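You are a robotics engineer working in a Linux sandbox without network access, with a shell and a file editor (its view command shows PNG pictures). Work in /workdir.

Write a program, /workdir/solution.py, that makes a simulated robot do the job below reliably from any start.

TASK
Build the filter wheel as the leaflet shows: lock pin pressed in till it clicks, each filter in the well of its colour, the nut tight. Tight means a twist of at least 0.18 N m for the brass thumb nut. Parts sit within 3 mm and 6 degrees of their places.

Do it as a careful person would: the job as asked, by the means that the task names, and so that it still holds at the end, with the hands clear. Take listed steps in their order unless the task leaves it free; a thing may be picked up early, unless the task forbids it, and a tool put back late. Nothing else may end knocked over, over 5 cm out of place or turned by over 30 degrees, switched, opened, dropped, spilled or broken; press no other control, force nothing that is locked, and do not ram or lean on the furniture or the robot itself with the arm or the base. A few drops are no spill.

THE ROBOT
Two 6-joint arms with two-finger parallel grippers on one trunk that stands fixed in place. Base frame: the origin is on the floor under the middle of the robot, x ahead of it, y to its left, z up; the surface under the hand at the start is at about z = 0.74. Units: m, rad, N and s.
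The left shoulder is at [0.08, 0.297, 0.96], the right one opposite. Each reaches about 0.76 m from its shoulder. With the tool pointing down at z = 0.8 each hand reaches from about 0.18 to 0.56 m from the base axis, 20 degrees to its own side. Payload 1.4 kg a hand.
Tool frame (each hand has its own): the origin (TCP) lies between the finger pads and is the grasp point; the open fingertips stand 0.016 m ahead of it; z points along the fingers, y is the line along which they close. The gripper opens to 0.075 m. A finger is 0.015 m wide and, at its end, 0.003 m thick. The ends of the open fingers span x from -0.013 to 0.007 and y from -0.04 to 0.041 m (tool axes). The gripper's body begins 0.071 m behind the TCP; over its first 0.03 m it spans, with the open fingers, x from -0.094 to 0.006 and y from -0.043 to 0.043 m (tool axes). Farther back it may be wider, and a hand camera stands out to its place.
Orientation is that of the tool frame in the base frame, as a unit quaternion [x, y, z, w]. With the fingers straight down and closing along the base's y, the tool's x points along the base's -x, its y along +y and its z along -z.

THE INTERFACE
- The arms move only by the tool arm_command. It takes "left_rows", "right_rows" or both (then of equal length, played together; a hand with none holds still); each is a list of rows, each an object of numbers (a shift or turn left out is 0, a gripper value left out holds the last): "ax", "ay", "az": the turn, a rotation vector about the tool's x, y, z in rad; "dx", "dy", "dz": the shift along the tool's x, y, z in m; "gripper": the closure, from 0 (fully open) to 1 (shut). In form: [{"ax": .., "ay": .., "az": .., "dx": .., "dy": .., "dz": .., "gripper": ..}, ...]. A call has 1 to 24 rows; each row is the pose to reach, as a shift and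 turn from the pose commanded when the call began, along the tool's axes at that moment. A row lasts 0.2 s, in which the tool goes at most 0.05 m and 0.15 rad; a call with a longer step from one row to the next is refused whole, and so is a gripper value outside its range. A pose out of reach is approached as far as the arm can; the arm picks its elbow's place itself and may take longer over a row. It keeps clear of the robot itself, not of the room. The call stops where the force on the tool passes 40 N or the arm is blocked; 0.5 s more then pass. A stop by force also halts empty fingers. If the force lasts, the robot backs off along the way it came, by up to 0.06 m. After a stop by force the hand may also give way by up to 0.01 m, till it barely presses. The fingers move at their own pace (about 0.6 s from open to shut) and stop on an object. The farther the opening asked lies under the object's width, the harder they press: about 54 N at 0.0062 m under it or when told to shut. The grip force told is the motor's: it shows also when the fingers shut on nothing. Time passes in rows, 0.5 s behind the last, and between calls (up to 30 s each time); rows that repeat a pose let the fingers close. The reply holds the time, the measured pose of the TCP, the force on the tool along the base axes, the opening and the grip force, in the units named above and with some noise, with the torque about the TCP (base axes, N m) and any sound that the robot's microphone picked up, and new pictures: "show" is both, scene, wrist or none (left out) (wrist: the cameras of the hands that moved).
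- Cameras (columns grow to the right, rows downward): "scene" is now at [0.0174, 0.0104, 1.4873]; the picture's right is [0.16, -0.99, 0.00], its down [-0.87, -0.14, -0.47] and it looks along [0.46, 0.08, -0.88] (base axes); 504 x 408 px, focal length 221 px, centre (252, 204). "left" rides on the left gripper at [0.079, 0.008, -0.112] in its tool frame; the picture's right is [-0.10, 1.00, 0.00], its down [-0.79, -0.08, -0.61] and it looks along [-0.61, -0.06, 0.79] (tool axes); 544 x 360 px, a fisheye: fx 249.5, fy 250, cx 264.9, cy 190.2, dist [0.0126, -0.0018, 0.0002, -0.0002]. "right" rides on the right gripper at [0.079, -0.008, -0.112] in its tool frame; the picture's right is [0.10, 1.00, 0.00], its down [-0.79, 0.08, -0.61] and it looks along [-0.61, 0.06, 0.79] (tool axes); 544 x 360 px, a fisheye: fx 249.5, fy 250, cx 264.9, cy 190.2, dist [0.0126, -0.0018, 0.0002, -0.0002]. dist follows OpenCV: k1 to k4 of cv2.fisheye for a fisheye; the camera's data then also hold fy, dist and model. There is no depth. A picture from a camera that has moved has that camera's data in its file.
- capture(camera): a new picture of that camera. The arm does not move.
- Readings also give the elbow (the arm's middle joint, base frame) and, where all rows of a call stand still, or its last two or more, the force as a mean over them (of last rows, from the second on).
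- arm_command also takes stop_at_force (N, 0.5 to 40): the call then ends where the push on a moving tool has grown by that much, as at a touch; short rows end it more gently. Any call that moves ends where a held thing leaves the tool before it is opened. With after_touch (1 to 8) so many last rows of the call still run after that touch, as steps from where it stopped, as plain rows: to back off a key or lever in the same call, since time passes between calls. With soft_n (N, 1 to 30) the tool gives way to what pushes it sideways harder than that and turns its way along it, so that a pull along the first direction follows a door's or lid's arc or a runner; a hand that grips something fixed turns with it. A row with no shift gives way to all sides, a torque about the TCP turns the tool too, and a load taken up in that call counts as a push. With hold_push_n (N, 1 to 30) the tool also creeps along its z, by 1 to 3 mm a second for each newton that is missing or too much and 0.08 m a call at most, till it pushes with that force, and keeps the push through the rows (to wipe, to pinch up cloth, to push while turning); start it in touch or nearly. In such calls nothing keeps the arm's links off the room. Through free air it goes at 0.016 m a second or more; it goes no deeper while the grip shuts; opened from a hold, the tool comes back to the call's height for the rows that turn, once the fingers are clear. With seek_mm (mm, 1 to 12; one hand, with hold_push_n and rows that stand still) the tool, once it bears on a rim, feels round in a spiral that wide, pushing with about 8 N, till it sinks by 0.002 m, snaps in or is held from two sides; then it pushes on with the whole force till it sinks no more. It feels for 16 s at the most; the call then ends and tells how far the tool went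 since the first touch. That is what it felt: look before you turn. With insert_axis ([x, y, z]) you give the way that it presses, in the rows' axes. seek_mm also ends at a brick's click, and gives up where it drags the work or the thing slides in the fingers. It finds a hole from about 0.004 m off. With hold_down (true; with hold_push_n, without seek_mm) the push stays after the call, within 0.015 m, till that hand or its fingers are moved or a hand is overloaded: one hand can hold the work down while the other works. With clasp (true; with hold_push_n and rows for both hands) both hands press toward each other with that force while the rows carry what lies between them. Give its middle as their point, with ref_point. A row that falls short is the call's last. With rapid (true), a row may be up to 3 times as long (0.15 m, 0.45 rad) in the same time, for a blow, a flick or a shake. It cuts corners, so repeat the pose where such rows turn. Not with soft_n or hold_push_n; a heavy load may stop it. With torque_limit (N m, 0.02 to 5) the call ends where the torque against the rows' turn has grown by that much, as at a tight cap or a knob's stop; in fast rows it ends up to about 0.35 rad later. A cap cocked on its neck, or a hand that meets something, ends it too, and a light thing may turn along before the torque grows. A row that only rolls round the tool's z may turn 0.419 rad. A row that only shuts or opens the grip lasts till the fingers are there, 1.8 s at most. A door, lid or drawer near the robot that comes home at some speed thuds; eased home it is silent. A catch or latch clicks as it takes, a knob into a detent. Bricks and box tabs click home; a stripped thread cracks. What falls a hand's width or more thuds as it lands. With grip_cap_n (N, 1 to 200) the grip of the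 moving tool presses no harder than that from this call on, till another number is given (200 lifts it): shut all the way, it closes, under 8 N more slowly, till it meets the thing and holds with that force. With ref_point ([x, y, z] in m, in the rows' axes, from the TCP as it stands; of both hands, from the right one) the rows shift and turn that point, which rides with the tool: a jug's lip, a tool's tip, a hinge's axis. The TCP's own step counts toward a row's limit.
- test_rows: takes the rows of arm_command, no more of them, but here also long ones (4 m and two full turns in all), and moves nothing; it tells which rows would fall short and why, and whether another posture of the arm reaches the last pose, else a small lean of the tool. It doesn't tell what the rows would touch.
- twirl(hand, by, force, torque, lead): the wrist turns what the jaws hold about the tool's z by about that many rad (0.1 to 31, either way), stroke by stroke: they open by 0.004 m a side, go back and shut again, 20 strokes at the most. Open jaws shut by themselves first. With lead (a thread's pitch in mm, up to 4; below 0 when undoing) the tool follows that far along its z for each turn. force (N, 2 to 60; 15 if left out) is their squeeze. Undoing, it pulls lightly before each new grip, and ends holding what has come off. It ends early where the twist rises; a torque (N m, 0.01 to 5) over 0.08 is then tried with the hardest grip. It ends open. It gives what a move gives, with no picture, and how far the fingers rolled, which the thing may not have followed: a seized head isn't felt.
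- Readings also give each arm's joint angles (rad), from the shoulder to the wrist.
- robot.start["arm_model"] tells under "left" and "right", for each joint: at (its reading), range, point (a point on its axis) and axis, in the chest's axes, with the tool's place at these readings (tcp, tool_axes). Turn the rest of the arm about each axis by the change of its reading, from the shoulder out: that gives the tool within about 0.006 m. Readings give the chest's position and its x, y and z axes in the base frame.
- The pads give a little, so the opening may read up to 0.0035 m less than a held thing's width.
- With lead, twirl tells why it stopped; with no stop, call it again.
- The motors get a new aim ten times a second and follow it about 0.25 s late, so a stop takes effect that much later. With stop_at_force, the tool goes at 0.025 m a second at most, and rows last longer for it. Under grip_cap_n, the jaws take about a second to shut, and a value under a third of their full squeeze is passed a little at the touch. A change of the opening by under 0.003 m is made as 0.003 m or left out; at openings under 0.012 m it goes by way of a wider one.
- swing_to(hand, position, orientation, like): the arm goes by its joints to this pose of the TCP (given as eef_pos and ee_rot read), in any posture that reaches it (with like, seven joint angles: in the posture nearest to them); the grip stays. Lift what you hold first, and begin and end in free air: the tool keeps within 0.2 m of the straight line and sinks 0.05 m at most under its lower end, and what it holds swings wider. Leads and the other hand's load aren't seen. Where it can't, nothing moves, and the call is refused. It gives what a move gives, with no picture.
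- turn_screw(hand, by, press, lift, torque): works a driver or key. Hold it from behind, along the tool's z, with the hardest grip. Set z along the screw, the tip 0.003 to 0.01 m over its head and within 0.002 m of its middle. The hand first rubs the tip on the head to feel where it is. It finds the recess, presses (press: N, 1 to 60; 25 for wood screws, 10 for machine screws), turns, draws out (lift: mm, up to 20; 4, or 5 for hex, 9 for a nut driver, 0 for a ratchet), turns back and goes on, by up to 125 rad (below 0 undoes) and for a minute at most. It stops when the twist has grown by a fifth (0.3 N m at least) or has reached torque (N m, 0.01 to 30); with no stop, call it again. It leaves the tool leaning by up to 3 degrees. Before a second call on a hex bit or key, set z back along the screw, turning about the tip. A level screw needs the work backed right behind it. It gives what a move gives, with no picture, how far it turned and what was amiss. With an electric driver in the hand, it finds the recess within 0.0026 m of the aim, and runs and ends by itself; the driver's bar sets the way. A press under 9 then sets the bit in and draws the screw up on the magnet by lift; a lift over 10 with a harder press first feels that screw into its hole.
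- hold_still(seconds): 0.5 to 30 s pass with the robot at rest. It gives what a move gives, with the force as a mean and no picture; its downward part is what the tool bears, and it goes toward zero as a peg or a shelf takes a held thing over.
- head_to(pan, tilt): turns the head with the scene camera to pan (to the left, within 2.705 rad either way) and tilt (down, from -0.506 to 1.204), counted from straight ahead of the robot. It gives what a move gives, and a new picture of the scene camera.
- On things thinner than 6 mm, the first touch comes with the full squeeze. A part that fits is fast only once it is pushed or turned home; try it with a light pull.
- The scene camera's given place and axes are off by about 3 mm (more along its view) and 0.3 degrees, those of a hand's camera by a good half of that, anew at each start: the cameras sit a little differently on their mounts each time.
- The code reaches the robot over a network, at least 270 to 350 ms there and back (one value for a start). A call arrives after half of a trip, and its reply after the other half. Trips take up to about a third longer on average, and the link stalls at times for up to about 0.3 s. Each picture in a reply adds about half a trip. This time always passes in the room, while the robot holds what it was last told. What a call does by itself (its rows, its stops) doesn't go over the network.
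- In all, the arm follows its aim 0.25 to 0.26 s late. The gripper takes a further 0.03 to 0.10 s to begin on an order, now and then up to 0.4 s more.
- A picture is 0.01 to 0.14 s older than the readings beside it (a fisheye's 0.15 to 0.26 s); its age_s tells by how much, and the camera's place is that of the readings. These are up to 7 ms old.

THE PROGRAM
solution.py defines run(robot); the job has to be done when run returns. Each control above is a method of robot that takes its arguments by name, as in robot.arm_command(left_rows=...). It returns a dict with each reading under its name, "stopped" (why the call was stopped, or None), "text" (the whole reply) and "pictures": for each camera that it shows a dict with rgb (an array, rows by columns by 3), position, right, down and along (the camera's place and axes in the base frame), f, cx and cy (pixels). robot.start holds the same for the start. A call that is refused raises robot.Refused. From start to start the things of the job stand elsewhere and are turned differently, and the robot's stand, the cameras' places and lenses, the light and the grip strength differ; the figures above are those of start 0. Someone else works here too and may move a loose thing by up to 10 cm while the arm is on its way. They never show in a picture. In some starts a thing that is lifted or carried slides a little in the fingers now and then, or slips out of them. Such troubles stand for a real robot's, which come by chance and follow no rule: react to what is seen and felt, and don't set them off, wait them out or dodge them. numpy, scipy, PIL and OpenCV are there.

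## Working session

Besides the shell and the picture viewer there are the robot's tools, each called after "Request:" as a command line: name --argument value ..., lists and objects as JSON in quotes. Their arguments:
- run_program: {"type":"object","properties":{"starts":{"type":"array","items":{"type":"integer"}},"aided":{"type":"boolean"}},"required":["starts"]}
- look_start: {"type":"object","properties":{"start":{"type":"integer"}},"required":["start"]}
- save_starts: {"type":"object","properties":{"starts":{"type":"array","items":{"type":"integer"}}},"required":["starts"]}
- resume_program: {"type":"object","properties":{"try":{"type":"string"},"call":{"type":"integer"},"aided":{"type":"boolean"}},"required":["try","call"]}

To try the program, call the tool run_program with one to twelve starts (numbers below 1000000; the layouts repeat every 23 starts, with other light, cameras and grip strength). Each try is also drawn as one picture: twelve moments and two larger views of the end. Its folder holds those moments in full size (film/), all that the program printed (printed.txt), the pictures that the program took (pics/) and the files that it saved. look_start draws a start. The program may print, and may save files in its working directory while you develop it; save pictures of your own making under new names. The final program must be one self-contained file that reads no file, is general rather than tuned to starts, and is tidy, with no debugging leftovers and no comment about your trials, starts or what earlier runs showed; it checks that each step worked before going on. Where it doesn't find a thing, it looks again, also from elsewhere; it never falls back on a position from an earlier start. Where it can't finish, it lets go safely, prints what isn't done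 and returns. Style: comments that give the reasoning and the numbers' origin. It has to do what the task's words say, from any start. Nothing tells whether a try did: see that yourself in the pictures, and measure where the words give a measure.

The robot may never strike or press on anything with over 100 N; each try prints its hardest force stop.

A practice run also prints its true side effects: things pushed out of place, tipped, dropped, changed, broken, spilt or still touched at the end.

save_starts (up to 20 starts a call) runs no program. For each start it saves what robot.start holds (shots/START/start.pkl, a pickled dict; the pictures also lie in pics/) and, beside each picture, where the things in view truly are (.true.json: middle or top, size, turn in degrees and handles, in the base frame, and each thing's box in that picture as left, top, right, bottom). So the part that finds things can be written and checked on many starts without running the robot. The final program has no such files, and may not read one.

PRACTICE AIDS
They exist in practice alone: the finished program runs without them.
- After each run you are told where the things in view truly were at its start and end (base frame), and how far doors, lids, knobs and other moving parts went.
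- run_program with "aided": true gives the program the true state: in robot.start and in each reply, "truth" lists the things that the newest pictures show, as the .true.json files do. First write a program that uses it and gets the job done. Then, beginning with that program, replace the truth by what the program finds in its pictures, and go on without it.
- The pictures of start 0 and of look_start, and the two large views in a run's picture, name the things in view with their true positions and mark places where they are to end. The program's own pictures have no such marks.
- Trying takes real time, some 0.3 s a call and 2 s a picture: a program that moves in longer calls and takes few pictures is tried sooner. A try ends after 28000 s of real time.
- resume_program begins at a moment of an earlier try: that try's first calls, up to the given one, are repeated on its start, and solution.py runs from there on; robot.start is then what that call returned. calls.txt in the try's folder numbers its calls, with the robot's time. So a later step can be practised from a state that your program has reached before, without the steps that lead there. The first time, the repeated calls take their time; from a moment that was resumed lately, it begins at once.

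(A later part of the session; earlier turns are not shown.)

```bash
cd /workdir && cat src/f_job.py | sed -n 1,330p
```

```text
# ---------------------------------------------------------------- the job

# Where each part's underside belongs, in the lamp's axes, and the heights above that (mm) at which
# it has to pass a rim: the stud's end at 104 mm, the spindle's shoulder and the turret's hub at 86,
# the window's rim, the tab, and the wells' rings.
SEATS = {'collar': (38 * MM * EZ, (66, 48)),
         'diffuser': (WINDOW, (3,)),
         'turret': (52 * MM * EZ, (52, 34)),
         'pin': (SOCKET + 3.5 * MM * EZ, (14.5,)),
         **{name: (well + 56.2 * MM * EZ, (4.8,)) for name, well in WELLS.items()},
         'keeper': (72 * MM * EZ, (14,)),
         'washer': (87 * MM * EZ, (17,)),
         'nut': (102.5 * MM * EZ, (1.5,))}      # where it meets the thread
THREAD = 5.5 * MM       # from there down to the washer
# The leaflet's order, in stages: each is looked over before the next one covers it.
STAGES = [('collar', 'diffuser'), ('turret', 'pin', *WELLS), ('keeper', 'washer', 'nut')]
# The lead-ins take a part from about 2 mm off. If it stays on a rim, it is tried that far ahead of
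# the hand or aside, and then farther along the camera's line of sight, where a picture tells least.
DODGES = np.array([(0, 0, 0), (0, 0, 0), (2, 0, 0), (-2, 0, 0), (0, 2, 0), (0, -2, 0), (4.5, 0, 0), (-4.5, 0, 0)]) * MM
# The pin meets the socket 10 mm above its seat. A light push sets it against the catch, at 5 mm.
SET_PUSH, SET_HEIGHT = 14, 8 * MM


class Job:
    def __init__(self, robot):
        self.robot, self.world = robot, World(robot.start)
        self.arms = [Arm(robot, self.world, side) for side in ('left', 'right')]
        self.arm, self.parts = self.arms[0], self.world.parts
        self.lamp, self.done, self.clicked = self.parts['lamp'], set(), False

    def use(self, arm):
        """One arm works at a time; the other waits at its side."""
        for other in self.arms:
            if other is not arm and not other.held:
                self.arm = other
                other.park()
        self.arm = arm or next((other for other in self.arms if other.held), self.arm)
        return arm

    # ------------------------------------------------------------ finding things

    def overview(self):
        self.use(None)
        return self.world.head_view(self.robot.head_to(pan=0.15, tilt=1.0)['pictures']['scene'])

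    def peer(self, point, distance, aside=0.0):
        """Look at a point with the nearer hand's camera, or the loaded one's; None if out of reach."""
        arms = [arm for arm in self.arms if arm.held] or self.arms
        for arm in sorted(arms, key=lambda arm: np.linalg.norm(point - arm.chain.shoulder)):
            pose = arm.vantage(point, distance, aside)
            if pose:
                self.use(arm).travel(*pose, opening=None if arm.held else 0.075, look=True)
                return arm.view
        return None

    def lookouts(self, near):
        """(view, centre, reach) for a search: around a point, then with the head, then all over."""
        top, edge = self.world.table.pose()[0][2], self.parts['floor'].pose()[0][0]
        if near is not None:
            near = np.r_[near[:2], top]
            yield self.peer(near, 0.33), near, 0.13
        yield self.overview(), np.array([0.55, 0.1, top]), np.array([0.55 - edge, 0.6])
        for y, x in itertools.product((0.5, 0.28, 0.06, -0.16, -0.38), (edge + 0.1, edge + 0.32)):
            yield self.peer(np.array([x, y, top]), 0.33), np.array([x, y, top]), 0.13

    def locate(self, part):
        """Search for a part, and make sure of each find from close by."""
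        self.done.discard(part.name)
        near = part.pose()[0] if part.known else None
        if part.known and part.name in SEATS and np.linalg.norm(self.offset(part)[:2]) < 0.03:
            if self.over_seat(part):
                return
        part.known, tried = False, []
        for view, centre, reach in self.lookouts(near):
            finds = self.world.search(view, part, centre, reach) if view else []
            for find in finds[:4]:
                if find.score > 0.42 and all(np.linalg.norm((find.place - old)[:2]) > 0.025 for old in tried):
                    tried.append(find.place)
                    if self.inspect(part, find):
                        return
        raise Trouble(f'the {part.name} is nowhere to be seen')

    def over_seat(self, part):
        """A part lost over its seat may have dropped into it, or hang on the way there."""
        part.known = False
        view = self.peer(self.seat(part).middle, 0.2)
        if view is None:
            return False
        self.confirm(self.lamp)

        def shown(up):
            self.fix(part, up)
            return self.world.shows(view, part)

        heights = np.arange(-THREAD * (part.name == 'nut'), SEATS[part.name][1][0] * MM, 1.5 * MM)
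        shown(max(heights, key=shown))
        self.world.belief.loosen(part.slot, part.loose)
        self.world.observe(view)
        return self.evident(view, part)

    def inspect(self, part, find):
        """Have a close look at a find. Tells whether the part's place is known after that."""
        world, distance = self.world, 0.2 + part.span
        world.lay(part, *find[1:])
        point = part.point(part.middle)
        view = self.peer(point, distance)
        part.known = False
        finds = world.search(view, part, point, 0.04) if view else []
        if not finds or finds[0].score < 0.45:
            return False
        world.lay(part, *finds[0][1:])
        world.observe(view)
        if world.shows(view, part) < 0.55:
            part.known = False
            return False
        name = world.identify(view, part)
        if name != part.name:
            world.exchange(part, self.parts[name])
            return part.known
        if part.name == 'pin':
            world.face_pin(view)
        if finds[0].tilt or finds[0].place[2]:      # one view leaves its height or its axis in doubt
            for aside in (0.7, -0.7):
                self.peer(part.point(part.middle), distance, aside)
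        return True

    def refresh(self):
        """Other things may have been moved, too: find them anew, to keep clear of them."""
        view = self.overview()
        for name, agreement in self.world.observe(view).items():
            if agreement < 0.4 and self.parts[name].parent is self.world.table and name != 'lamp':
                self.parts[name].known = False
        self.world.survey(view)

    def confirm(self, part):
        """The last picture has to bear out a part's place. A small part scores 0.5 or more where
        it is; the lamp may be out of view, and still agrees by half when it is 2 cm off."""
        arm = self.arm
        if arm.seen.get('lamp', 1) < 0.58 if part is self.lamp else self.world.shows(arm.view, part) < 0.35:
            raise Lost(part)

    def mistaken(self, part, name):
        if name != part.name:
            self.world.exchange(part, self.parts[name])
            raise Trouble(f'that is the {name}, not the {part.name}')

    # ------------------------------------------------------------ carrying a part

    def seat(self, part, push=0):
        (place, gates), waistline = SEATS[part.name], waist(part.name)
        depth, lift = waistline[2] - GRIPS[part.name].clear, max(gates[0] + 15, 40) * MM
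        return Rest(self.lamp.point(place + waistline), 0.0, YAWS, depth, push, lift)

    def offset(self, part):
        """From its seat to the part, in the lamp's axes."""
        return (part.point(waist(part.name)) - self.seat(part).middle) @ self.lamp.pose()[1]

    def down(self, part):
        miss = self.offset(part)
        return np.linalg.norm(miss[:2]) < 2.6 * MM and miss[2] < (SET_HEIGHT if part.name == 'pin' else 2.2 * MM)

    def placed(self, part):
        return part.parent is self.lamp and self.down(part)

    def evident(self, view, part):
        # The diffuser only turns a yellow window white, and the nut hides most of the washer.
        return self.world.shows(view, part) > (0.1 if part.name in PALE else 0.3)

    def seated(self, part):
        return self.placed(part) and self.evident(self.arm.view, part)

    def fix(self, part, up=0.0):
        """A seated part is one with the lamp from now on; only the turret's turn matters."""
        spin = heading(self.lamp.pose()[1].T @ part.pose()[1][:, 0])
        part.loose, part.known = spreads(1, 1, 1, 2), True
        part.put(self.lamp, SEATS[part.name][0] + up * EZ, rot(spin * EZ), spreads(0.3, 0.3, 0.2, 1))

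    def clamp(self, part, stand):
        """Bring the open fingers to the pose that stand() gives, and shut them on the part."""
        arm = self.arm
        arm.send(arm.easing(*stand()), look=True)
        miss = stand()[0] - arm.hand.pose()[0]
        if np.linalg.norm(miss) > 2 * MM:
            arm.send(arm.easing(*stand()))
            if np.linalg.norm(stand()[0] - arm.hand.pose()[0]) > PLAY:
                arm.failed.append(stand())
                raise Lost(part)
        arm.stay(opening=0)
        # The pads give by up to 3.5 mm.
        if not -4.5 * MM < arm.hand.opening - GRIPS[part.name].width < 1.5 * MM:
            if part.name == 'collar' and -3 * MM < arm.hand.opening - GRIPS['nut'].width < 0:
                self.mistaken(part, 'nut')
            raise Lost(part)
        self.world.grasp(part, arm.hand)
        arm.held = part

    def grip(self, part, leg):
        """Come down on a part, looking on the way whether it is still there."""
        arm, name = self.use(leg.arm), part.name

        def stand(up=0.0):
            axis, yaw = part.pose()[1][:, 2], leg.start_yaw
            if len(leg.start.yaws) == 1:
                yaw = heading(-axis * leg.start.tilt)
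            p, R = tool_pose(leg.hold, part.point(waist(name)), axis_of(yaw, leg.start.tilt), yaw)
            return p + up * EZ, R

        arm.travel(*stand(0.06), opening=GRIPS[name].width + 2 * PLAY, look=True)
        self.confirm(part)
        self.mistaken(part, self.world.identify(arm.view, part))
        if np.linalg.norm(part.point(waist(name)) - leg.start.middle) > 15 * MM:
            raise Trouble(f'the {name} needs another grip')
        arm.send(arm.line(*stand(0.025)), look=True)
        self.confirm(part)
        self.clamp(part, stand)
        arm.stay(look=True)

    def hold(self):
        """The held part's middle and axis in the tool's axes."""
        p, R = self.arm.held.local()
        return p + R @ waist(self.arm.held.name), R[:, 2]

    def lower(self, rows, p, R, force=2.5):
        """After these rows go on down to a pose, and bear on what is there. The joints keep
        shaking on the way, or their friction would lead the hand off the straight line."""
        arm = self.arm
        end = arm.pushing(arm.joints(p, R), -force * EZ)
        count = 5 + int(np.linalg.norm(arm.chain.forward(end)[0] - arm.chain.forward(rows[-1])[0]) / 0.008)
        descent = np.linspace(rows[-1], end, count + 1)[1:]
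        descent[:-1] += 1.5 * np.outer((-1) ** np.arange(count - 1), Chain.STICK)
        arm.send(rows + list(descent), look=True)

    def push(self, force):
        """Push the held part down and slacken again, all in one call: a soft arm that is left far
        behind its aim counts as blocked. The jolt of the pin's click may stop the call."""
        arm = self.arm
        peak = arm.pushing(arm.hand.q, -force * EZ)
        try:
            arm.send([*np.linspace(arm.aim, peak, 10)[1:], peak, peak, *np.linspace(peak, arm.aim, 10)], look=True)
        except Trouble:
            if not (arm.held and 'snap' in arm.told):
                raise
        finally:
            self.clicked |= 'snap' in arm.told

    def release(self, play=PLAY):
        """Slacken first: a tense arm would jump when the jaws open."""
        arm = self.arm
        arm.send(arm.paced([arm.hand.q], 0.02))
        part = arm.let_go()
        arm.stay(opening=GRIPS[part.name].width + 2 * play)
        return part

    def set_down(self, rest, yaw):
        """Put the held part on the table."""
        arm, part = self.arm, self.arm.held

        def over(up):
            return tool_pose(self.hold(), rest.middle + up * EZ, axis_of(yaw, rest.tilt), yaw)

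        arm.travel(*over(0.025), look=True)
        self.lower(arm.easing(*over(3 * MM)), *over(0), force=1.5)
        self.release()
        place = part.point(waist(part.name)) * [1, 1, 0]
        self.world.lay(part, place, heading(part.pose()[1][:, 0]) if rest.tilt == 0 else yaw, rest.tilt)
        # A part on its side would roll far at a touch: it comes to rest between the fingers first.
        arm.stay(opening=GRIPS[part.name].width + 4 * PLAY if rest.tilt else None, look=True)
        arm.rise(0.05, look=True)

    def put_away(self):
        """Put the held part on a free spot, in whichever way the present grip allows."""
        arm, name = self.arm, self.arm.held.name
        planner, options = Planner([arm], arm.held), []
        for spot in itertools.islice(planner.spots(arm.hand.pose()[0]), 12):
            for tilt in (90, -90) if name == 'pin' else (0, 90, -90, 180):
                rest = Rest(spot + underside(name, abs(tilt) * DEG) * EZ, tilt * DEG, YAWS, 0)
                stance = planner.stance(arm, self.hold(), rest)
                options += [(stance[0] - abs(tilt) / 90, rest, stance[1])] if stance else []
        if not options:
            raise Trouble(f'there is no place to put the {name} down')
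        self.set_down(*max(options, key=lambda option: option[0])[1:])

    def centre(self, goal):
        """Over the lamp, correct the hand till it is within 1 mm of the pose that goal() gives."""
        for _ in range(3):
            self.arm.hover(*goal())
            self.confirm(self.lamp)
            miss = np.linalg.norm((goal()[0] - self.arm.hand.pose()[0])[:2])
            if miss < 1 * MM:
                return
        if miss > 4 * MM:
            self.arm.failed.append(goal())
            raise Trouble(f'the {self.arm.held.name} does not come over its seat')

    def insert(self, part, yaw):
        """Thread the held part past each rim on the way to its seat."""
        arm, gates = self.arm, np.array(SEATS[part.name][1]) * MM

        def over(up, aside=np.zeros(3)):
            return tool_pose(self.hold(), self.seat(part).middle + up * EZ + aside, EZ, yaw)

        arm.travel(*over(gates[0] + 0.022), look=True)
        self.confirm(self.lamp)
        for gate in gates:
            for dodge in DODGES @ rot(-yaw * EZ):
                if gate == gates[0]:
                    self.centre(lambda: over(gate + 9 * MM, dodge))
                else:
                    arm.send(arm.easing(*over(gate + 9 * MM, dodge)), look=True)
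                self.lower(arm.easing(*over(gate + 0.5 * MM, dodge)), *over(max(gate - 6 * MM, 0), dodge))
                miss = self.offset(part)
                if miss[2] < max(gate - 2.4 * MM, 2.2 * MM) and np.linalg.norm(miss[:2]) < 7 * MM:
                    break
            else:
                arm.failed.append(over(0))
                raise Trouble(f'the {part.name} stays on a rim')
        if part.name == 'pin':
            # The turret turns along with the pin, so the socket can only be missed along that arc.
            for dodge in np.outer((0, 0, 1.5, -1.5, 3, -3, 0), self.lamp.pose()[1][:, 1] * MM):
                self.lower(arm.easing(*over(12 * MM, dodge)), *over(6 * MM, dodge))
                self.push(SET_PUSH)
                if self.offset(part)[2] < SET_HEIGHT:
                    return
            raise Trouble('the pin misses the socket')
        if gates[-1] > 6 * MM:
            self.lower(arm.line(*over(2 * MM), stride=0.008), *over(0))
        if self.offset(part)[2] > 2.2 * MM:     # cocked on the spindle, perhaps
            self.push(6)
```

```bash
cd /workdir && cat src/f_job.py | sed -n 330,600p
```

```text
            self.push(6)
        if self.offset(part)[2] > 2.2 * MM:
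            arm.failed.append(over(0))
            raise Trouble(f'the {part.name} does not go down')

    def leave(self, up=0.0):
        """Let go of a part on the lamp, and see that it stays there."""
        part = self.release()
        self.fix(part, up)
        self.arm.rise(0.045, look=True)
        if not self.seated(part):
            raise Lost(part)
        self.fix(part, up)

    def slide(self, part, plan):
        """Shift a part over the table with the shut fingers' tip."""
        arm, R, touch, shift, force = plan
        tip = R @ lowest(hull(0), R) - touch
        self.use(arm).travel(crown(part) - tip + (0.05 - touch[2]) * EZ, R, opening=0.06, look=True)
        self.confirm(part)
        arm.send(arm.line(crown(part) - tip + (0.025 - touch[2]) * EZ, R), look=True)
        self.confirm(part)
        arm.stay(opening=0)
        before = crown(part)
        p = before - tip
        self.lower(arm.easing(p + 3 * MM * EZ, R), p, R, force)
        arm.send(arm.paced([arm.pushing(q, -force * EZ) for q in arm.straight((p, R), (p + shift, R))], 0.006))
        # The part has come all the way, or the fingertip has skidded off it.
        way = (arm.hand.pose()[0] - p) * [1, 1, 0]
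        arm.rise(0.04)
        part.known = False
        arm.stay(opening=0.06, look=True)
        part.known, origin = True, part.p

        def shown(share):
            part.p = origin + share * way
            return self.world.shows(arm.view, part)

        shown(max(np.linspace(0, 1.1, 23), key=shown))
        self.world.belief.loosen(part.slot, part.loose)
        arm.seen = self.world.observe(arm.view)
        if np.linalg.norm(crown(part) - before) < np.linalg.norm(shift) / 3:
            arm.failed.append((before, R))
        self.confirm(part)

    def bring(self, part):
        """Take a part one leg of its way to its seat."""
        is_pin = part.name == 'pin'
        if is_pin and part.pose()[1][2, 2] < 0.5 and self.peer(part.point(part.middle), 0.2):
            self.confirm(part)
            self.world.face_pin(self.arm.view)
        planner, seat = Planner(self.arms, part), self.seat(part, SET_PUSH * is_pin)
        leg = planner.route(seat) or planner.route(seat, brush=2.5 * MM)
        if leg is None:
            plan = planner.slide(seat)
            if plan is None:
                print(f'No hand gets at the {part.name}.')
                raise Lost(part)
            self.slide(part, plan)
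            return
        self.grip(part, leg)
        self.arm.rise(0.03, look=True)
        if leg.end is seat:
            self.insert(part, leg.end_yaw)
            self.leave(self.offset(part)[2] * is_pin)
        else:
            self.set_down(leg.end, leg.end_yaw)

    # ------------------------------------------------------------ working on a seated part

    def lock_pin(self):
        """Take the pin anew, from as straight above as can be: a leaning hand is too soft for the
        push. Push harder and harder, till it clicks."""
        pin = self.parts['pin']
        # Before the catch the pin stands 5 mm high, and the pictures tell that to 2 mm.
        if self.offset(pin)[2] < (3 * MM if self.clicked else 0):
            return
        rest = self.seat(pin, 35)
        rest = rest._replace(middle=pin.point(waist('pin')), depth=rest.depth - 2 * MM)     # it may slide in the jaws
        leg = Planner(self.arms, pin).leg([rest], [rest], upright=3)
        if leg is None:
            raise Trouble('no hand can press the pin')
        self.grip(pin, leg)
        self.clicked = False
        for force in range(19, 50, 5):
            self.push(force)
            if self.clicked:
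                self.push(SET_PUSH)     # the click comes a little short of the stop
                if self.offset(pin)[2] < 3 * MM:
                    return self.leave()
                break
        self.leave(self.offset(pin)[2])
        raise Trouble('the pin is not locked')

    def turner(self, part):
        """Hover over a part on the spindle. Gives the range of yaw in which the hand can turn it,
        and the hand's pose as a function of the yaw and the part's height over its seat."""
        arm, hold, low, high = Planner(self.arms, part).sweep(self.seat(part)._replace(lift=0.04))
        self.use(arm)
        return low, high, lambda yaw, up: tool_pose(hold, self.seat(part).middle + up * EZ, EZ, yaw)

    def arc(self, stand, up, first, last, stride):
        yaws = np.linspace(first, last, 2 + int(abs(last - first) / 0.1))[1:]
        return self.arm.paced([self.arm.joints(*stand(yaw, up)) for yaw in yaws], stride)

    def align_turret(self):
        """Turn the turret by its hub till the tab's hole is over the socket: 0.4 degrees is 0.6 mm."""
        turret = self.parts['turret']

        def miss():
            return -heading(self.lamp.pose()[1].T @ turret.pose()[1][:, 0])

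        for _ in range(8):
            if abs(miss()) < 0.4 * DEG:
                return
            low, high, stand = self.turner(turret)
            arm, turn = self.arm, np.clip(miss(), low - high + 0.1, high - low - 0.1)
            yaw, last = (low + high - turn) / 2, abs(turn - miss()) < 1e-6
            arm.travel(*stand(yaw, 0.03), opening=GRIPS['turret'].width + 2 * PLAY, look=True)
            self.confirm(self.lamp)
            self.clamp(turret, lambda: stand(yaw, 0))
            for _ in range(4):
                arm.send(self.arc(stand, 0, yaw, yaw + turn, 0.025), look=True)
                yaw, turn = yaw + turn, miss()
                if not last or abs(turn) < 0.2 * DEG or abs(turn) > 0.1:
                    break
            self.fix(self.release())
            arm.rise(0.04, look=True)
        raise Trouble('the tab does not come over the socket')

    def tighten_nut(self):
        """Run the nut down, stroke by stroke, and tighten it.

        The wrist's friction reads as up to 0.1 N m, so a reading of 0.28 proves the 0.18 asked for.
        The aim is a reading of 0.36, well short of where the pads slip on the knurl. A finger
        that catches on something reads the same, so a second, fresh grip has to bear it out."""
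        nut = self.parts['nut']
        low, high, stand = self.turner(nut)
        arm, turned, proofs = self.arm, 0.0, 0
        # The fingers open wide, to stay off the washer on their way back.
        arm.travel(*stand(high, 0.03), opening=GRIPS['nut'].width + 4 * PLAY, look=True)
        self.confirm(self.lamp)

        def twist():
            return arm.reply[arm.side + '_ft_torque'][2]

        # The thread has a pitch of 1 mm, so about 6 turns are expected.
        while turned < 10 * 2 * np.pi:
            up = self.offset(nut)[2]
            self.clamp(nut, lambda: stand(high, up))
            if not proofs:
                stride = 0.02 if up < 1.5 * MM - THREAD else 0.04
                arm.send(self.arc(stand, up, high, low + 0.3 * (high - low > 1), stride), torque_limit=0.2)
            middle = (low + high) / 2
            yaw, most = middle + wrap(heading(arm.hand.pose()[1][:, 1]) - np.pi / 2 - middle), twist()
            for _ in range(14 if proofs or most > 0.13 or arm.reply['stopped'] else 0):
                if most > 0.36 or yaw < low:
                    break
                arm.send(self.arc(stand, up, yaw, yaw - 2.5 * DEG, 0.02))
                yaw, most = yaw - 2.5 * DEG, max(most, twist())
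            turned, proofs = turned + max(high - yaw, 0.5), (proofs + 1) * (most > 0.28)
            self.release(2 * PLAY)
            self.fix(nut, max(up - (high - yaw) / (2 * np.pi) * MM, -THREAD))
            if proofs == 2:
                arm.rise(0.045, look=True)
                return
            arm.send(self.arc(stand, up, yaw, high, 0.04))
        raise Trouble('the nut does not get tight')

    # ------------------------------------------------------------ the whole

    def advance(self, part):
        """Do the next thing that this part needs."""
        for needed in (self.lamp, part):
            if not needed.known:
                self.locate(needed)
        if not self.placed(part):
            if part.name == 'pin':
                self.clicked = False
                self.align_turret()
            self.bring(part)
            return
        if part.name == 'pin':
            self.lock_pin()
        if part.name == 'nut':
            self.tighten_nut()
        self.done.add(part.name)

    def look_over(self, parts):
        for aside in (0, 0.7, -0.7):
            if parts and self.peer(self.lamp.point(60 * MM * EZ), 0.24, aside):
                self.confirm(self.lamp)
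                parts = [part for part in parts if not self.seated(part)]
        if parts:
            raise Lost(parts[0])

    def withdraw(self):
        """Slacken the arm, and take the hand up from whatever it touches. A part in its seat stays."""
        arm = self.arm
        if arm.parked:
            return
        if arm.held and self.lamp.known and self.down(arm.held):
            part = self.release()
            self.fix(part, self.offset(part)[2] * (part.name in ('pin', 'nut')))
        arm.send(arm.paced([arm.hand.q], 0.02))
        if not arm.held and arm.reply[arm.side + '_finger_force'] > 3:
            arm.stay(opening=arm.hand.opening + 2 * PLAY)
        arm.rise(0.04, look=True)

    def recover(self, trouble):
        """After a mishap: get the hand free and empty, and find what has gone astray."""
        lost = trouble.part if isinstance(trouble, Lost) else None
        self.withdraw()
        if lost is self.lamp:
            self.locate(lost)
        if self.arm.held:
            self.put_away()
        if lost and lost is not self.lamp:
            self.locate(lost)
        self.refresh()

    def build(self):
        self.world.survey(self.overview())
        for stage in STAGES:
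            self.complete([self.parts[name] for name in stage])
        self.use(None)

    def complete(self, parts):
        """Work on the first part that is not done, till all are; a part gets up to 20 steps."""
        trouble, steps = None, Counter()
        while True:
            part = next((part for part in parts if part.name not in self.done), None)
            steps[part] += 1
            if steps[part] > 20:
                raise Trouble(str(trouble or 'it takes too many steps'))
            try:
                if trouble:
                    self.recover(trouble)
                    trouble = None
                elif part:
                    self.advance(part)
                else:
                    return self.look_over(parts)
            except (Trouble, self.robot.Refused) as error:
                trouble = error
                print('Setback:', error)

    def give_up(self):
        """Leave with the hands empty and clear, as far as that can be done."""
        def unload():
            if self.arm.held:
                self.put_away()

        for step in (self.withdraw, unload, lambda: self.use(None)):
            try:
                step()
            except (Trouble, self.robot.Refused) as error:
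                print('Setback:', error)


def run(robot):
    job = Job(robot)
    try:
        job.build()
        print('The filter wheel is built.')
    except (Trouble, robot.Refused) as error:
        job.give_up()
        print(f'Stopped: {error}. Not done:', ', '.join(name for name in SEATS if name not in job.done))
```

```bash
cd /workdir && cat src/a_geom.py src/d_arm.py
```

```text
import itertools
from collections import Counter, namedtuple

import cv2
import numpy as np
from scipy.optimize import linear_sum_assignment
from scipy.spatial.transform import Rotation

MM = 1e-3
DEG = np.pi / 180
TABLE = 0.74
EX, EY, EZ = np.eye(3)
DOWN = np.diag([-1.0, 1.0, -1.0])       # fingers straight down, closing along the base's y


class Trouble(Exception):
    """A step did not work out."""


class Lost(Trouble):
    """A part is not where it was believed to be."""

    def __init__(self, part):
        super().__init__(f'the {part.name} is not where it was')
        self.part = part


# ---------------------------------------------------------------- geometry

def rot(vector):
    return cv2.Rodrigues(np.asarray(vector, float))[0]


def rotvec(R):
    return Rotation.from_matrix(R).as_rotvec()


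def unit(v):
    return v / (np.linalg.norm(v, axis=-1, keepdims=True) + 1e-12)


def skew(v):
    return np.array([[0, -v[2], v[1]], [v[2], 0, -v[0]], [-v[1], v[0], 0]])


def wrap(angle):
    return (angle + np.pi) % (2 * np.pi) - np.pi


def heading(v):
    return np.arctan2(v[1], v[0])


def pitch(v):
    return np.arctan2(v[0], v[2])


def polar(radius, angle, z=0.0):
    return np.array([radius * np.cos(angle), radius * np.sin(angle), z])


def attitude(yaw, lean):
    """Tool axes for fingers that lean from the vertical toward the direction yaw.

    With a positive lean the hand's camera is on the low side."""
    return rot(yaw * EZ) @ rot(-lean * EY) @ DOWN


class Lens:
    """Pinhole or OpenCV fisheye projection, in the camera's axes."""

    def __init__(self, picture):
        self.f = np.array([picture['f'], picture.get('fy', picture['f'])], float)
        self.centre = np.array([picture['cx'], picture['cy']], float)
        self.bend = None if picture.get('dist') is None else [*picture['dist'][::-1], 1.0]

    def project(self, points):
        if self.bend is None:
            return points[..., :2] / np.maximum(points[..., 2:], MM) * self.f + self.centre
        off = np.linalg.norm(points[..., :2], axis=-1, keepdims=True) + 1e-12
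        angle = np.arctan2(off, points[..., 2:])
        return points[..., :2] * angle * np.polyval(self.bend, angle ** 2) / off * self.f + self.centre

    def rays(self, pixels):
        flat = (pixels - self.centre) / self.f
        off = np.linalg.norm(flat, axis=-1, keepdims=True) + 1e-12
        if self.bend is None:
            angle = np.arctan(off)
        else:
            angle = off
            for _ in range(3):
                angle = off / np.polyval(self.bend, angle ** 2)
        return np.concatenate([flat / off * np.sin(angle), np.cos(angle)], -1)


class Chain:
    """Kinematics of one arm, from robot.start['arm_model']."""

    JOINTS = [0, 1, 3, 4, 5, 6]         # the third of the seven readings is no real joint
    BEND = 0.36     # with a straighter elbow its friction would read as the 40 N that stop a call
    FOLD = 2.75     # with a sharper elbow the hand may meet the upper arm
    # Measured on the arms: each joint's stiffness in N m/rad, and how far its aim must lead before
    # it breaks loose, in rad, signed so that a shake of all of them barely moves the tool.
    STIFF = np.array([40, 80, 80, 10, 10, 8])
    STICK = np.array([4, 12, -12, 8, 5, 5]) * 1e-3

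    def __init__(self, start, side):
        model = start['arm_model'][side]
        origin, axes = np.array(start['chest position']), np.array(start['chest axes']).T
        self.home = np.array(model['at'])[self.JOINTS]
        self.low, self.high = np.array(model['range'])[self.JOINTS].T
        self.high[2] = self.FOLD
        self.points = np.array(model['point'])[self.JOINTS] @ axes.T + origin
        self.axes = unit(np.array(model['axis'])[self.JOINTS] @ axes.T)
        self.tcp = axes @ model['tcp'] + origin
        self.tool = Rotation.from_matrix(axes @ np.array(model['tool_axes']).T).as_matrix()
        self.shoulder = self.points[0]
        rest = self.home.copy()
        rest[0] -= heading(np.cross(self.axes[1], EZ)) / self.axes[0, 2]
        rest[4] -= np.arcsin(self.axes[5] @ self.axes[3]) / (np.cross(self.axes[4], self.axes[5]) @ self.axes[3])
        rest[5] = 0
        p, R, J, points = self.forward(rest)
        axes = J[3:].T
        wrist = points[5] + axes[5] * (axes[5] @ (points[4] - points[5]))
        self.rest = rest, R, axes, points, wrist, R.T @ (wrist - p)

    def forward(self, q):
        """Tool place, tool axes, 6 x 6 Jacobian, and a point on each joint's axis."""
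        R, shift = np.eye(3), np.zeros(3)
        axes, points = np.empty((6, 3)), np.empty((6, 3))
        for i in range(6):
            axes[i], points[i] = R @ self.axes[i], R @ self.points[i] + shift
            R = R @ rot(self.axes[i] * (q[i] - self.home[i]))
            shift = points[i] - R @ self.points[i]
        p = R @ self.tcp + shift
        return p, R @ self.tool, np.hstack([np.cross(axes, p - points), axes]).T, points

    def inverse(self, p, R, bend=BEND):
        """Joint angles, elbow up, for a tool pose, and their margin: how far they are from a stop
        in rad, or from the end of the reach in dm; negative if the pose is out of reach.

        The arm is a base turn, three pitch joints in one plane, and a yaw and a roll joint whose
        axes meet. All is reckoned from a rest pose that has that plane along the base's x."""
        rest, tool, axes, points, wrist, in_tool = self.rest
        target = p + R @ in_tool - self.shoulder
        back = rot(-heading(target) * EZ)
        turn = back @ R @ tool.T
        roll_axis = turn @ axes[5]
        swivel = np.arcsin(np.clip(roll_axis[1] / np.cross(axes[4], axes[5])[1], -1, 1))
        dip = wrap(pitch(roll_axis) - pitch(axes[5]))
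        roll = cv2.Rodrigues(rot(-swivel * axes[4]) @ rot(-dip * EY) @ turn)[0].ravel() @ axes[5]
        span = back @ target + self.shoulder - rot(dip * EY) @ (wrist - points[3]) - points[1]
        upper, fore = points[2] - points[1], points[3] - points[2]
        a, b, c = (np.hypot(v[0], v[2]) for v in (upper, fore, span))
        spare = np.sqrt(a * a + b * b + 2 * a * b * np.cos(bend)) - c
        c += min(spare, 0)
        lift, drop = np.arccos(np.clip([(a * a + c * c - b * b) / (2 * a * c),
                                        (b * b + c * c - a * a) / (2 * b * c)], -1, 1))
        first, second = pitch(span) - lift - pitch(upper), pitch(span) + drop - pitch(fore)
        q = rest + [heading(target) * axes[0, 2], first, second - first, dip - second, swivel, roll]
        return q, min(10 * spare, np.min(q - self.low), np.min(self.high - q))

    def loads(self, q):
        """Each joint's torque from 1 kg at the elbow, at the wrist and in the hand, in N m."""
        p, R, J, points = self.forward(q)
        torque = np.zeros(6)
        for place, carriers in ((points[2], 2), (points[3], 3), (p + R @ [-0.04, 0, -0.13], 6)):
            moments = np.cross(place - points[:carriers], -9.81 * EZ)
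            torque[:carriers] += np.sum(J[3:, :carriers].T * moments, axis=1)
        return torque



# ---------------------------------------------------------------- moving an arm

def hull(opening):
    """Spheres (x, y, z, radius) that trace the outside of a hand, in the tool's axes."""
    half, spheres = opening / 2 / MM, []
    for z in (16.8, 13.8, 8, 1, -6, -14, -23, -33, -45, -57):
        thick = max(5.7 - 0.176 * z, 3.1 - 0.412 * z)
        back = 6 if z > 14 else 0.895 * z - 19.3
        for x in np.linspace(back, 6.6, 2 + int((6.6 - back) / 9)):
            spheres += [(x, s * y, z, 0) for s in (-1, 1) for y in (half, half + thick)]
    # The rack that drives the fingers; the body; the camera on its bracket; the wrist.
    spheres += itertools.product((-94, -75), np.linspace(-43, 43, 7), (-54, -68), [0])
    spheres += itertools.product(np.linspace(-82, -6, 5), np.linspace(-33, 33, 4), (-83, -103), [14])
    spheres += [(x, y, z, r) for x, z, r in ((82, -114, 24), (50, -125, 22), (20, -125, 22)) for y in (-8, 8)]
    spheres += [(-44, 0, z, 55) for z in (-150, -190, -230)]
    return np.array(spheres) * MM


class Arm:
    """Drives one hand. The poses that it is given are true ones, as the belief has them."""

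    def __init__(self, robot, world, side):
        self.robot, self.world, self.side = robot, world, side
        self.hand = world.hands[side]
        self.chain = self.hand.chain
        self.aim = self.hand.q.copy()       # the commanded pose, as joint angles
        self.droop = np.zeros(3)            # how far the tool stays behind it with the present load
        self.held, self.parked, self.adrift, self.failed = None, False, False, []
        self.reply, self.told, self.view, self.seen = None, '', None, {}

    def take(self, reply):
        self.reply, self.told = reply, self.told + reply['text']
        self.hand.read(reply, None if reply['stopped'] else self.aim)
        self.adrift |= bool(reply['stopped']) or 'out of reach' in reply['text']
        if reply['stopped']:
            self.aim = self.hand.q.copy()
        if self.held:
            if self.hand.opening < GRIPS[self.held.name].width - 6 * MM:
                raise Lost(self.let_go())
            self.world.belief.loosen(self.held.slot, 0.1 * self.held.loose)
        picture = (reply.get('pictures') or {}).get(self.side)
        if picture:
            self.view = View(picture, self.hand.camera)
            self.seen = self.world.observe(self.view)

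    def let_go(self):
        """The part in the hand stays behind, about where it is now."""
        part, self.held, self.droop = self.held, None, np.zeros(3)
        part.loose = spreads(4, 4, 8, 4)
        part.attach(self.world.table, 0.4 * part.loose)
        return part

    def send(self, path, opening=None, look=False, **options):
        """Play a list of joint vectors, one a row. Tells whether they were played to the end."""
        # A fisheye picture is up to 0.26 s old and the arm 0.26 s late: two rows let it settle.
        path, self.parked, self.told = list(path) + [path[-1]] * 2 * look, False, ''
        for first in range(0, len(path), 24):
            p, R = self.chain.forward(self.aim)[:2]
            rows = []
            for q in path[first:first + 24]:
                place, axes = self.chain.forward(q)[:2]
                step = np.r_[(place - p) @ R, rotvec(R.T @ axes)]
                rows.append(dict(zip(('dx', 'dy', 'dz', 'ax', 'ay', 'az'), step.tolist())))
            if opening is not None:
                rows[0]['gripper'] = float(np.clip(1 - opening / 0.075, 0, 1))
            show = {'show': 'wrist'} if look and first + 24 >= len(path) else {}
            reply = self.robot.arm_command(**{self.side + '_rows': rows}, **show, **options)
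            self.aim = q
            self.take(reply)
            if reply['stopped']:
                if 'torque_limit' in options:
                    return False
                raise Trouble(reply['stopped'])
        return True

    def stay(self, opening=None, look=False):
        """Stand still; four rows give the fingers the time to move."""
        self.send([self.aim] * (1 if opening is None else 4), opening, look)

    def anchor(self):
        """In free air: after a stop the commanded pose is only roughly known, so name it outright."""
        aim = np.clip(self.hand.q, self.chain.low + 0.01, self.chain.high - 0.01)
        p, R = self.chain.forward(aim)[:2]
        reply = self.robot.swing_to(hand=self.side, position=p.tolist(), like=np.insert(aim, 2, 0).tolist(),
                                    orientation=Rotation.from_matrix(R).as_quat().tolist())
        self.aim, self.adrift = aim, False
        self.take(reply)

    def shunned(self, p, R):
        """How often the hand has failed within about 3 cm and 20 degrees of this pose."""
        return sum(np.exp(-np.sum((p - place)[:2] ** 2) / 0.03 ** 2 - np.sum((R - axes) ** 2) / 0.5 ** 2)
                   for place, axes in self.failed)

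    def lag(self):
        return np.linalg.norm(self.chain.forward(self.aim)[0] - self.chain.forward(self.hand.q)[0])

    def pushing(self, q, force):
        """The aim that makes the soft joints push with this force on something that holds them at q."""
        return q + force @ self.chain.forward(q)[2][:3] / Chain.STIFF

    def joints(self, p, R):
        """The aim for a pose, with the weight of a held part made up for."""
        q = self.hand.joints_for(p + self.droop, R)[0]
        q = self.pushing(q, GRIPS[self.held.name].weight * EZ) if self.held else q
        return np.clip(q, self.chain.low + 0.01, self.chain.high - 0.01)

    def paced(self, corners, stride):
        """Rows from the aim through these joint vectors, none longer than stride. They start and
        end slowly: after an abrupt stop the soft arm overshoots by a quarter of its last step."""
        corners = np.array([self.aim, *corners])
        poses = [self.chain.forward(q)[:2] for q in corners]
        # A row may turn three times as many rad as it may go metres.
        costs = [max(np.linalg.norm(b[0] - a[0]), np.linalg.norm(rotvec(a[1].T @ b[1])) / 3) + 1e-9
                 for a, b in zip(poses, poses[1:])]
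        way, count = np.r_[0, np.cumsum(costs)], 4 + int(sum(costs) / stride) + int(min(sum(costs) / 0.03, 4))
        steps = np.minimum.reduce([np.arange(count) + 0.5, np.arange(count)[::-1] + 0.5, np.full(count, 4)])
        marks = way[-1] * np.cumsum(steps) / steps.sum()
        return list(np.array([np.interp(marks, way, column) for column in corners.T]).T)

    def straight(self, start, end):
        (p, R), turn = start, rotvec(end[1] @ start[1].T)
        count = 1 + int(max(np.linalg.norm(end[0] - p) / 0.02, np.linalg.norm(turn) / 0.08))
        return [self.joints(p + (end[0] - p) * k, rot(turn * k) @ R) for k in np.linspace(0, 1, count + 1)[1:]]

    def line(self, p, R, stride=0.025):
        return self.paced(self.straight(self.hand.pose(), (p, R)), stride)

    def easing(self, p, R):
        """Rows that end right at a pose: a shake that dies away leaves no joint stuck short of it."""
        rows = self.line(p, R)
        rows += [rows[-1]] * 9
        return rows[:-13] + [q + 3 * Chain.STICK * (-1) ** k * (1 - k / 12) for k, q in enumerate(rows[-13:])]

    def hover(self, p, R):
        """Ease to a pose in free air and look. Most of what the tool lacks is added to further aims."""
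        wanted = self.chain.forward(self.hand.joints_for(p, R)[0])[0]
        self.send(self.easing(p, R), look=True)
        self.droop += 0.8 * (wanted - self.chain.forward(self.hand.q)[0])
        self.droop = np.clip(self.droop, -8 * MM, 8 * MM)

    def rise(self, height, **options):
        p, R = self.hand.pose()
        self.send(self.line(p + height * EZ, R), **options)

    def bulk(self, opening):
        """Spheres around the hand and what it holds."""
        spheres = hull(opening)
        if self.held:
            p, R = self.held.local()
            rims = np.array([solid.at + polar(solid.radius, angle, z) for solid in self.held.solids
                             for z in (solid.low, solid.high) for angle in np.arange(0, 360, 30) * DEG])
            spheres = np.vstack([spheres, np.c_[p + rims @ R.T, np.zeros(len(rims))]])
        return spheres

    def travel(self, p, R, opening=None, look=False):
        """Rise, go round the shoulder, and come down. A part is carried no higher than it takes to
        clear things, so that it would not fall far; an empty hand keeps more distance."""
        world, start = self.world, self.hand.pose()
        spheres = self.bulk(max(self.hand.opening, opening or 0))
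        margin = (22 if self.held else 45) * MM
        floor = TABLE + (0.2 if not world.parts['lamp'].known else 0.03 if self.held else 0.08)
        first, last = self.joints(*start), self.joints(p, R)
        shares = np.linspace(0, 1, 2 + int(np.abs(last - first).max() / 0.04))
        places, turns = zip(*[self.hand.pose_at(first + k * (last - first)) for k in shares])
        places, apart = np.array(places), [self.held] if self.held else []
        for place, axes in zip(places, turns):
            place[2] = max(min(start[0][2], p[2]), floor - np.min(spheres[:, :3] @ axes[2] - spheres[:, 3]))
            while place[2] < TABLE + 0.3 and world.clearance(place, axes, spheres, *apart) < margin:
                place[2] += 5 * MM
        # Climb ahead of time, by 15 mm a step, and from and to the two ends.
        heights = np.r_[max(places[0, 2], start[0][2]), places[1:-1, 2], max(places[-1, 2], p[2])]
        steps = np.abs(np.arange(len(shares))[:, None] - np.arange(len(shares)))
        places[:, 2] = np.max(heights - 15 * MM * np.maximum(steps - 1, 0), axis=1)
        if places[0, 2] > start[0][2] + 4 * MM:
            self.rise(places[0, 2] - start[0][2])
        if self.adrift:
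            self.anchor()
        descend = places[-1, 2] > p[2] + 2 * MM
        self.send(self.paced([self.joints(*pose) for pose in zip(places[1:], turns[1:])], 0.035),
                  opening, look and not descend)
        if descend:
            self.send(self.line(p, R), look=look)
        if self.lag() > 35 * MM:        # friction accounts for up to 20 mm at full stretch
            self.adrift = True
            self.failed.append((p, R))
            raise Trouble('the hand falls short of its goal')

    def park(self):
        """Swing out to the arm's own side, out of the head camera's view of the table."""
        if not self.parked:
            away = 50 * DEG * np.sign(self.chain.shoulder[1])
            self.travel(self.chain.shoulder * [1, 1, 0] + polar(0.27, away, 1.0), attitude(away, 0))
            self.parked = True

    def vantage(self, point, distance, aside):
        """A pose from which the camera has a point in the middle of its picture, or None."""
        yaw = heading(point - self.chain.shoulder) + aside
        for lean, back in itertools.product(np.arange(-10, 41, 10) * DEG, (1, 1.25, 1.5)):
            R = attitude(yaw, lean)
            p = point - R @ (self.hand.lens_at + back * distance * self.hand.lens_axes[:, 2])
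            if self.hand.joints_for(p, R)[1] > 0.1 and self.world.clearance(p, R, hull(0.075)) > 0.03:
                return p, R
        return None
```

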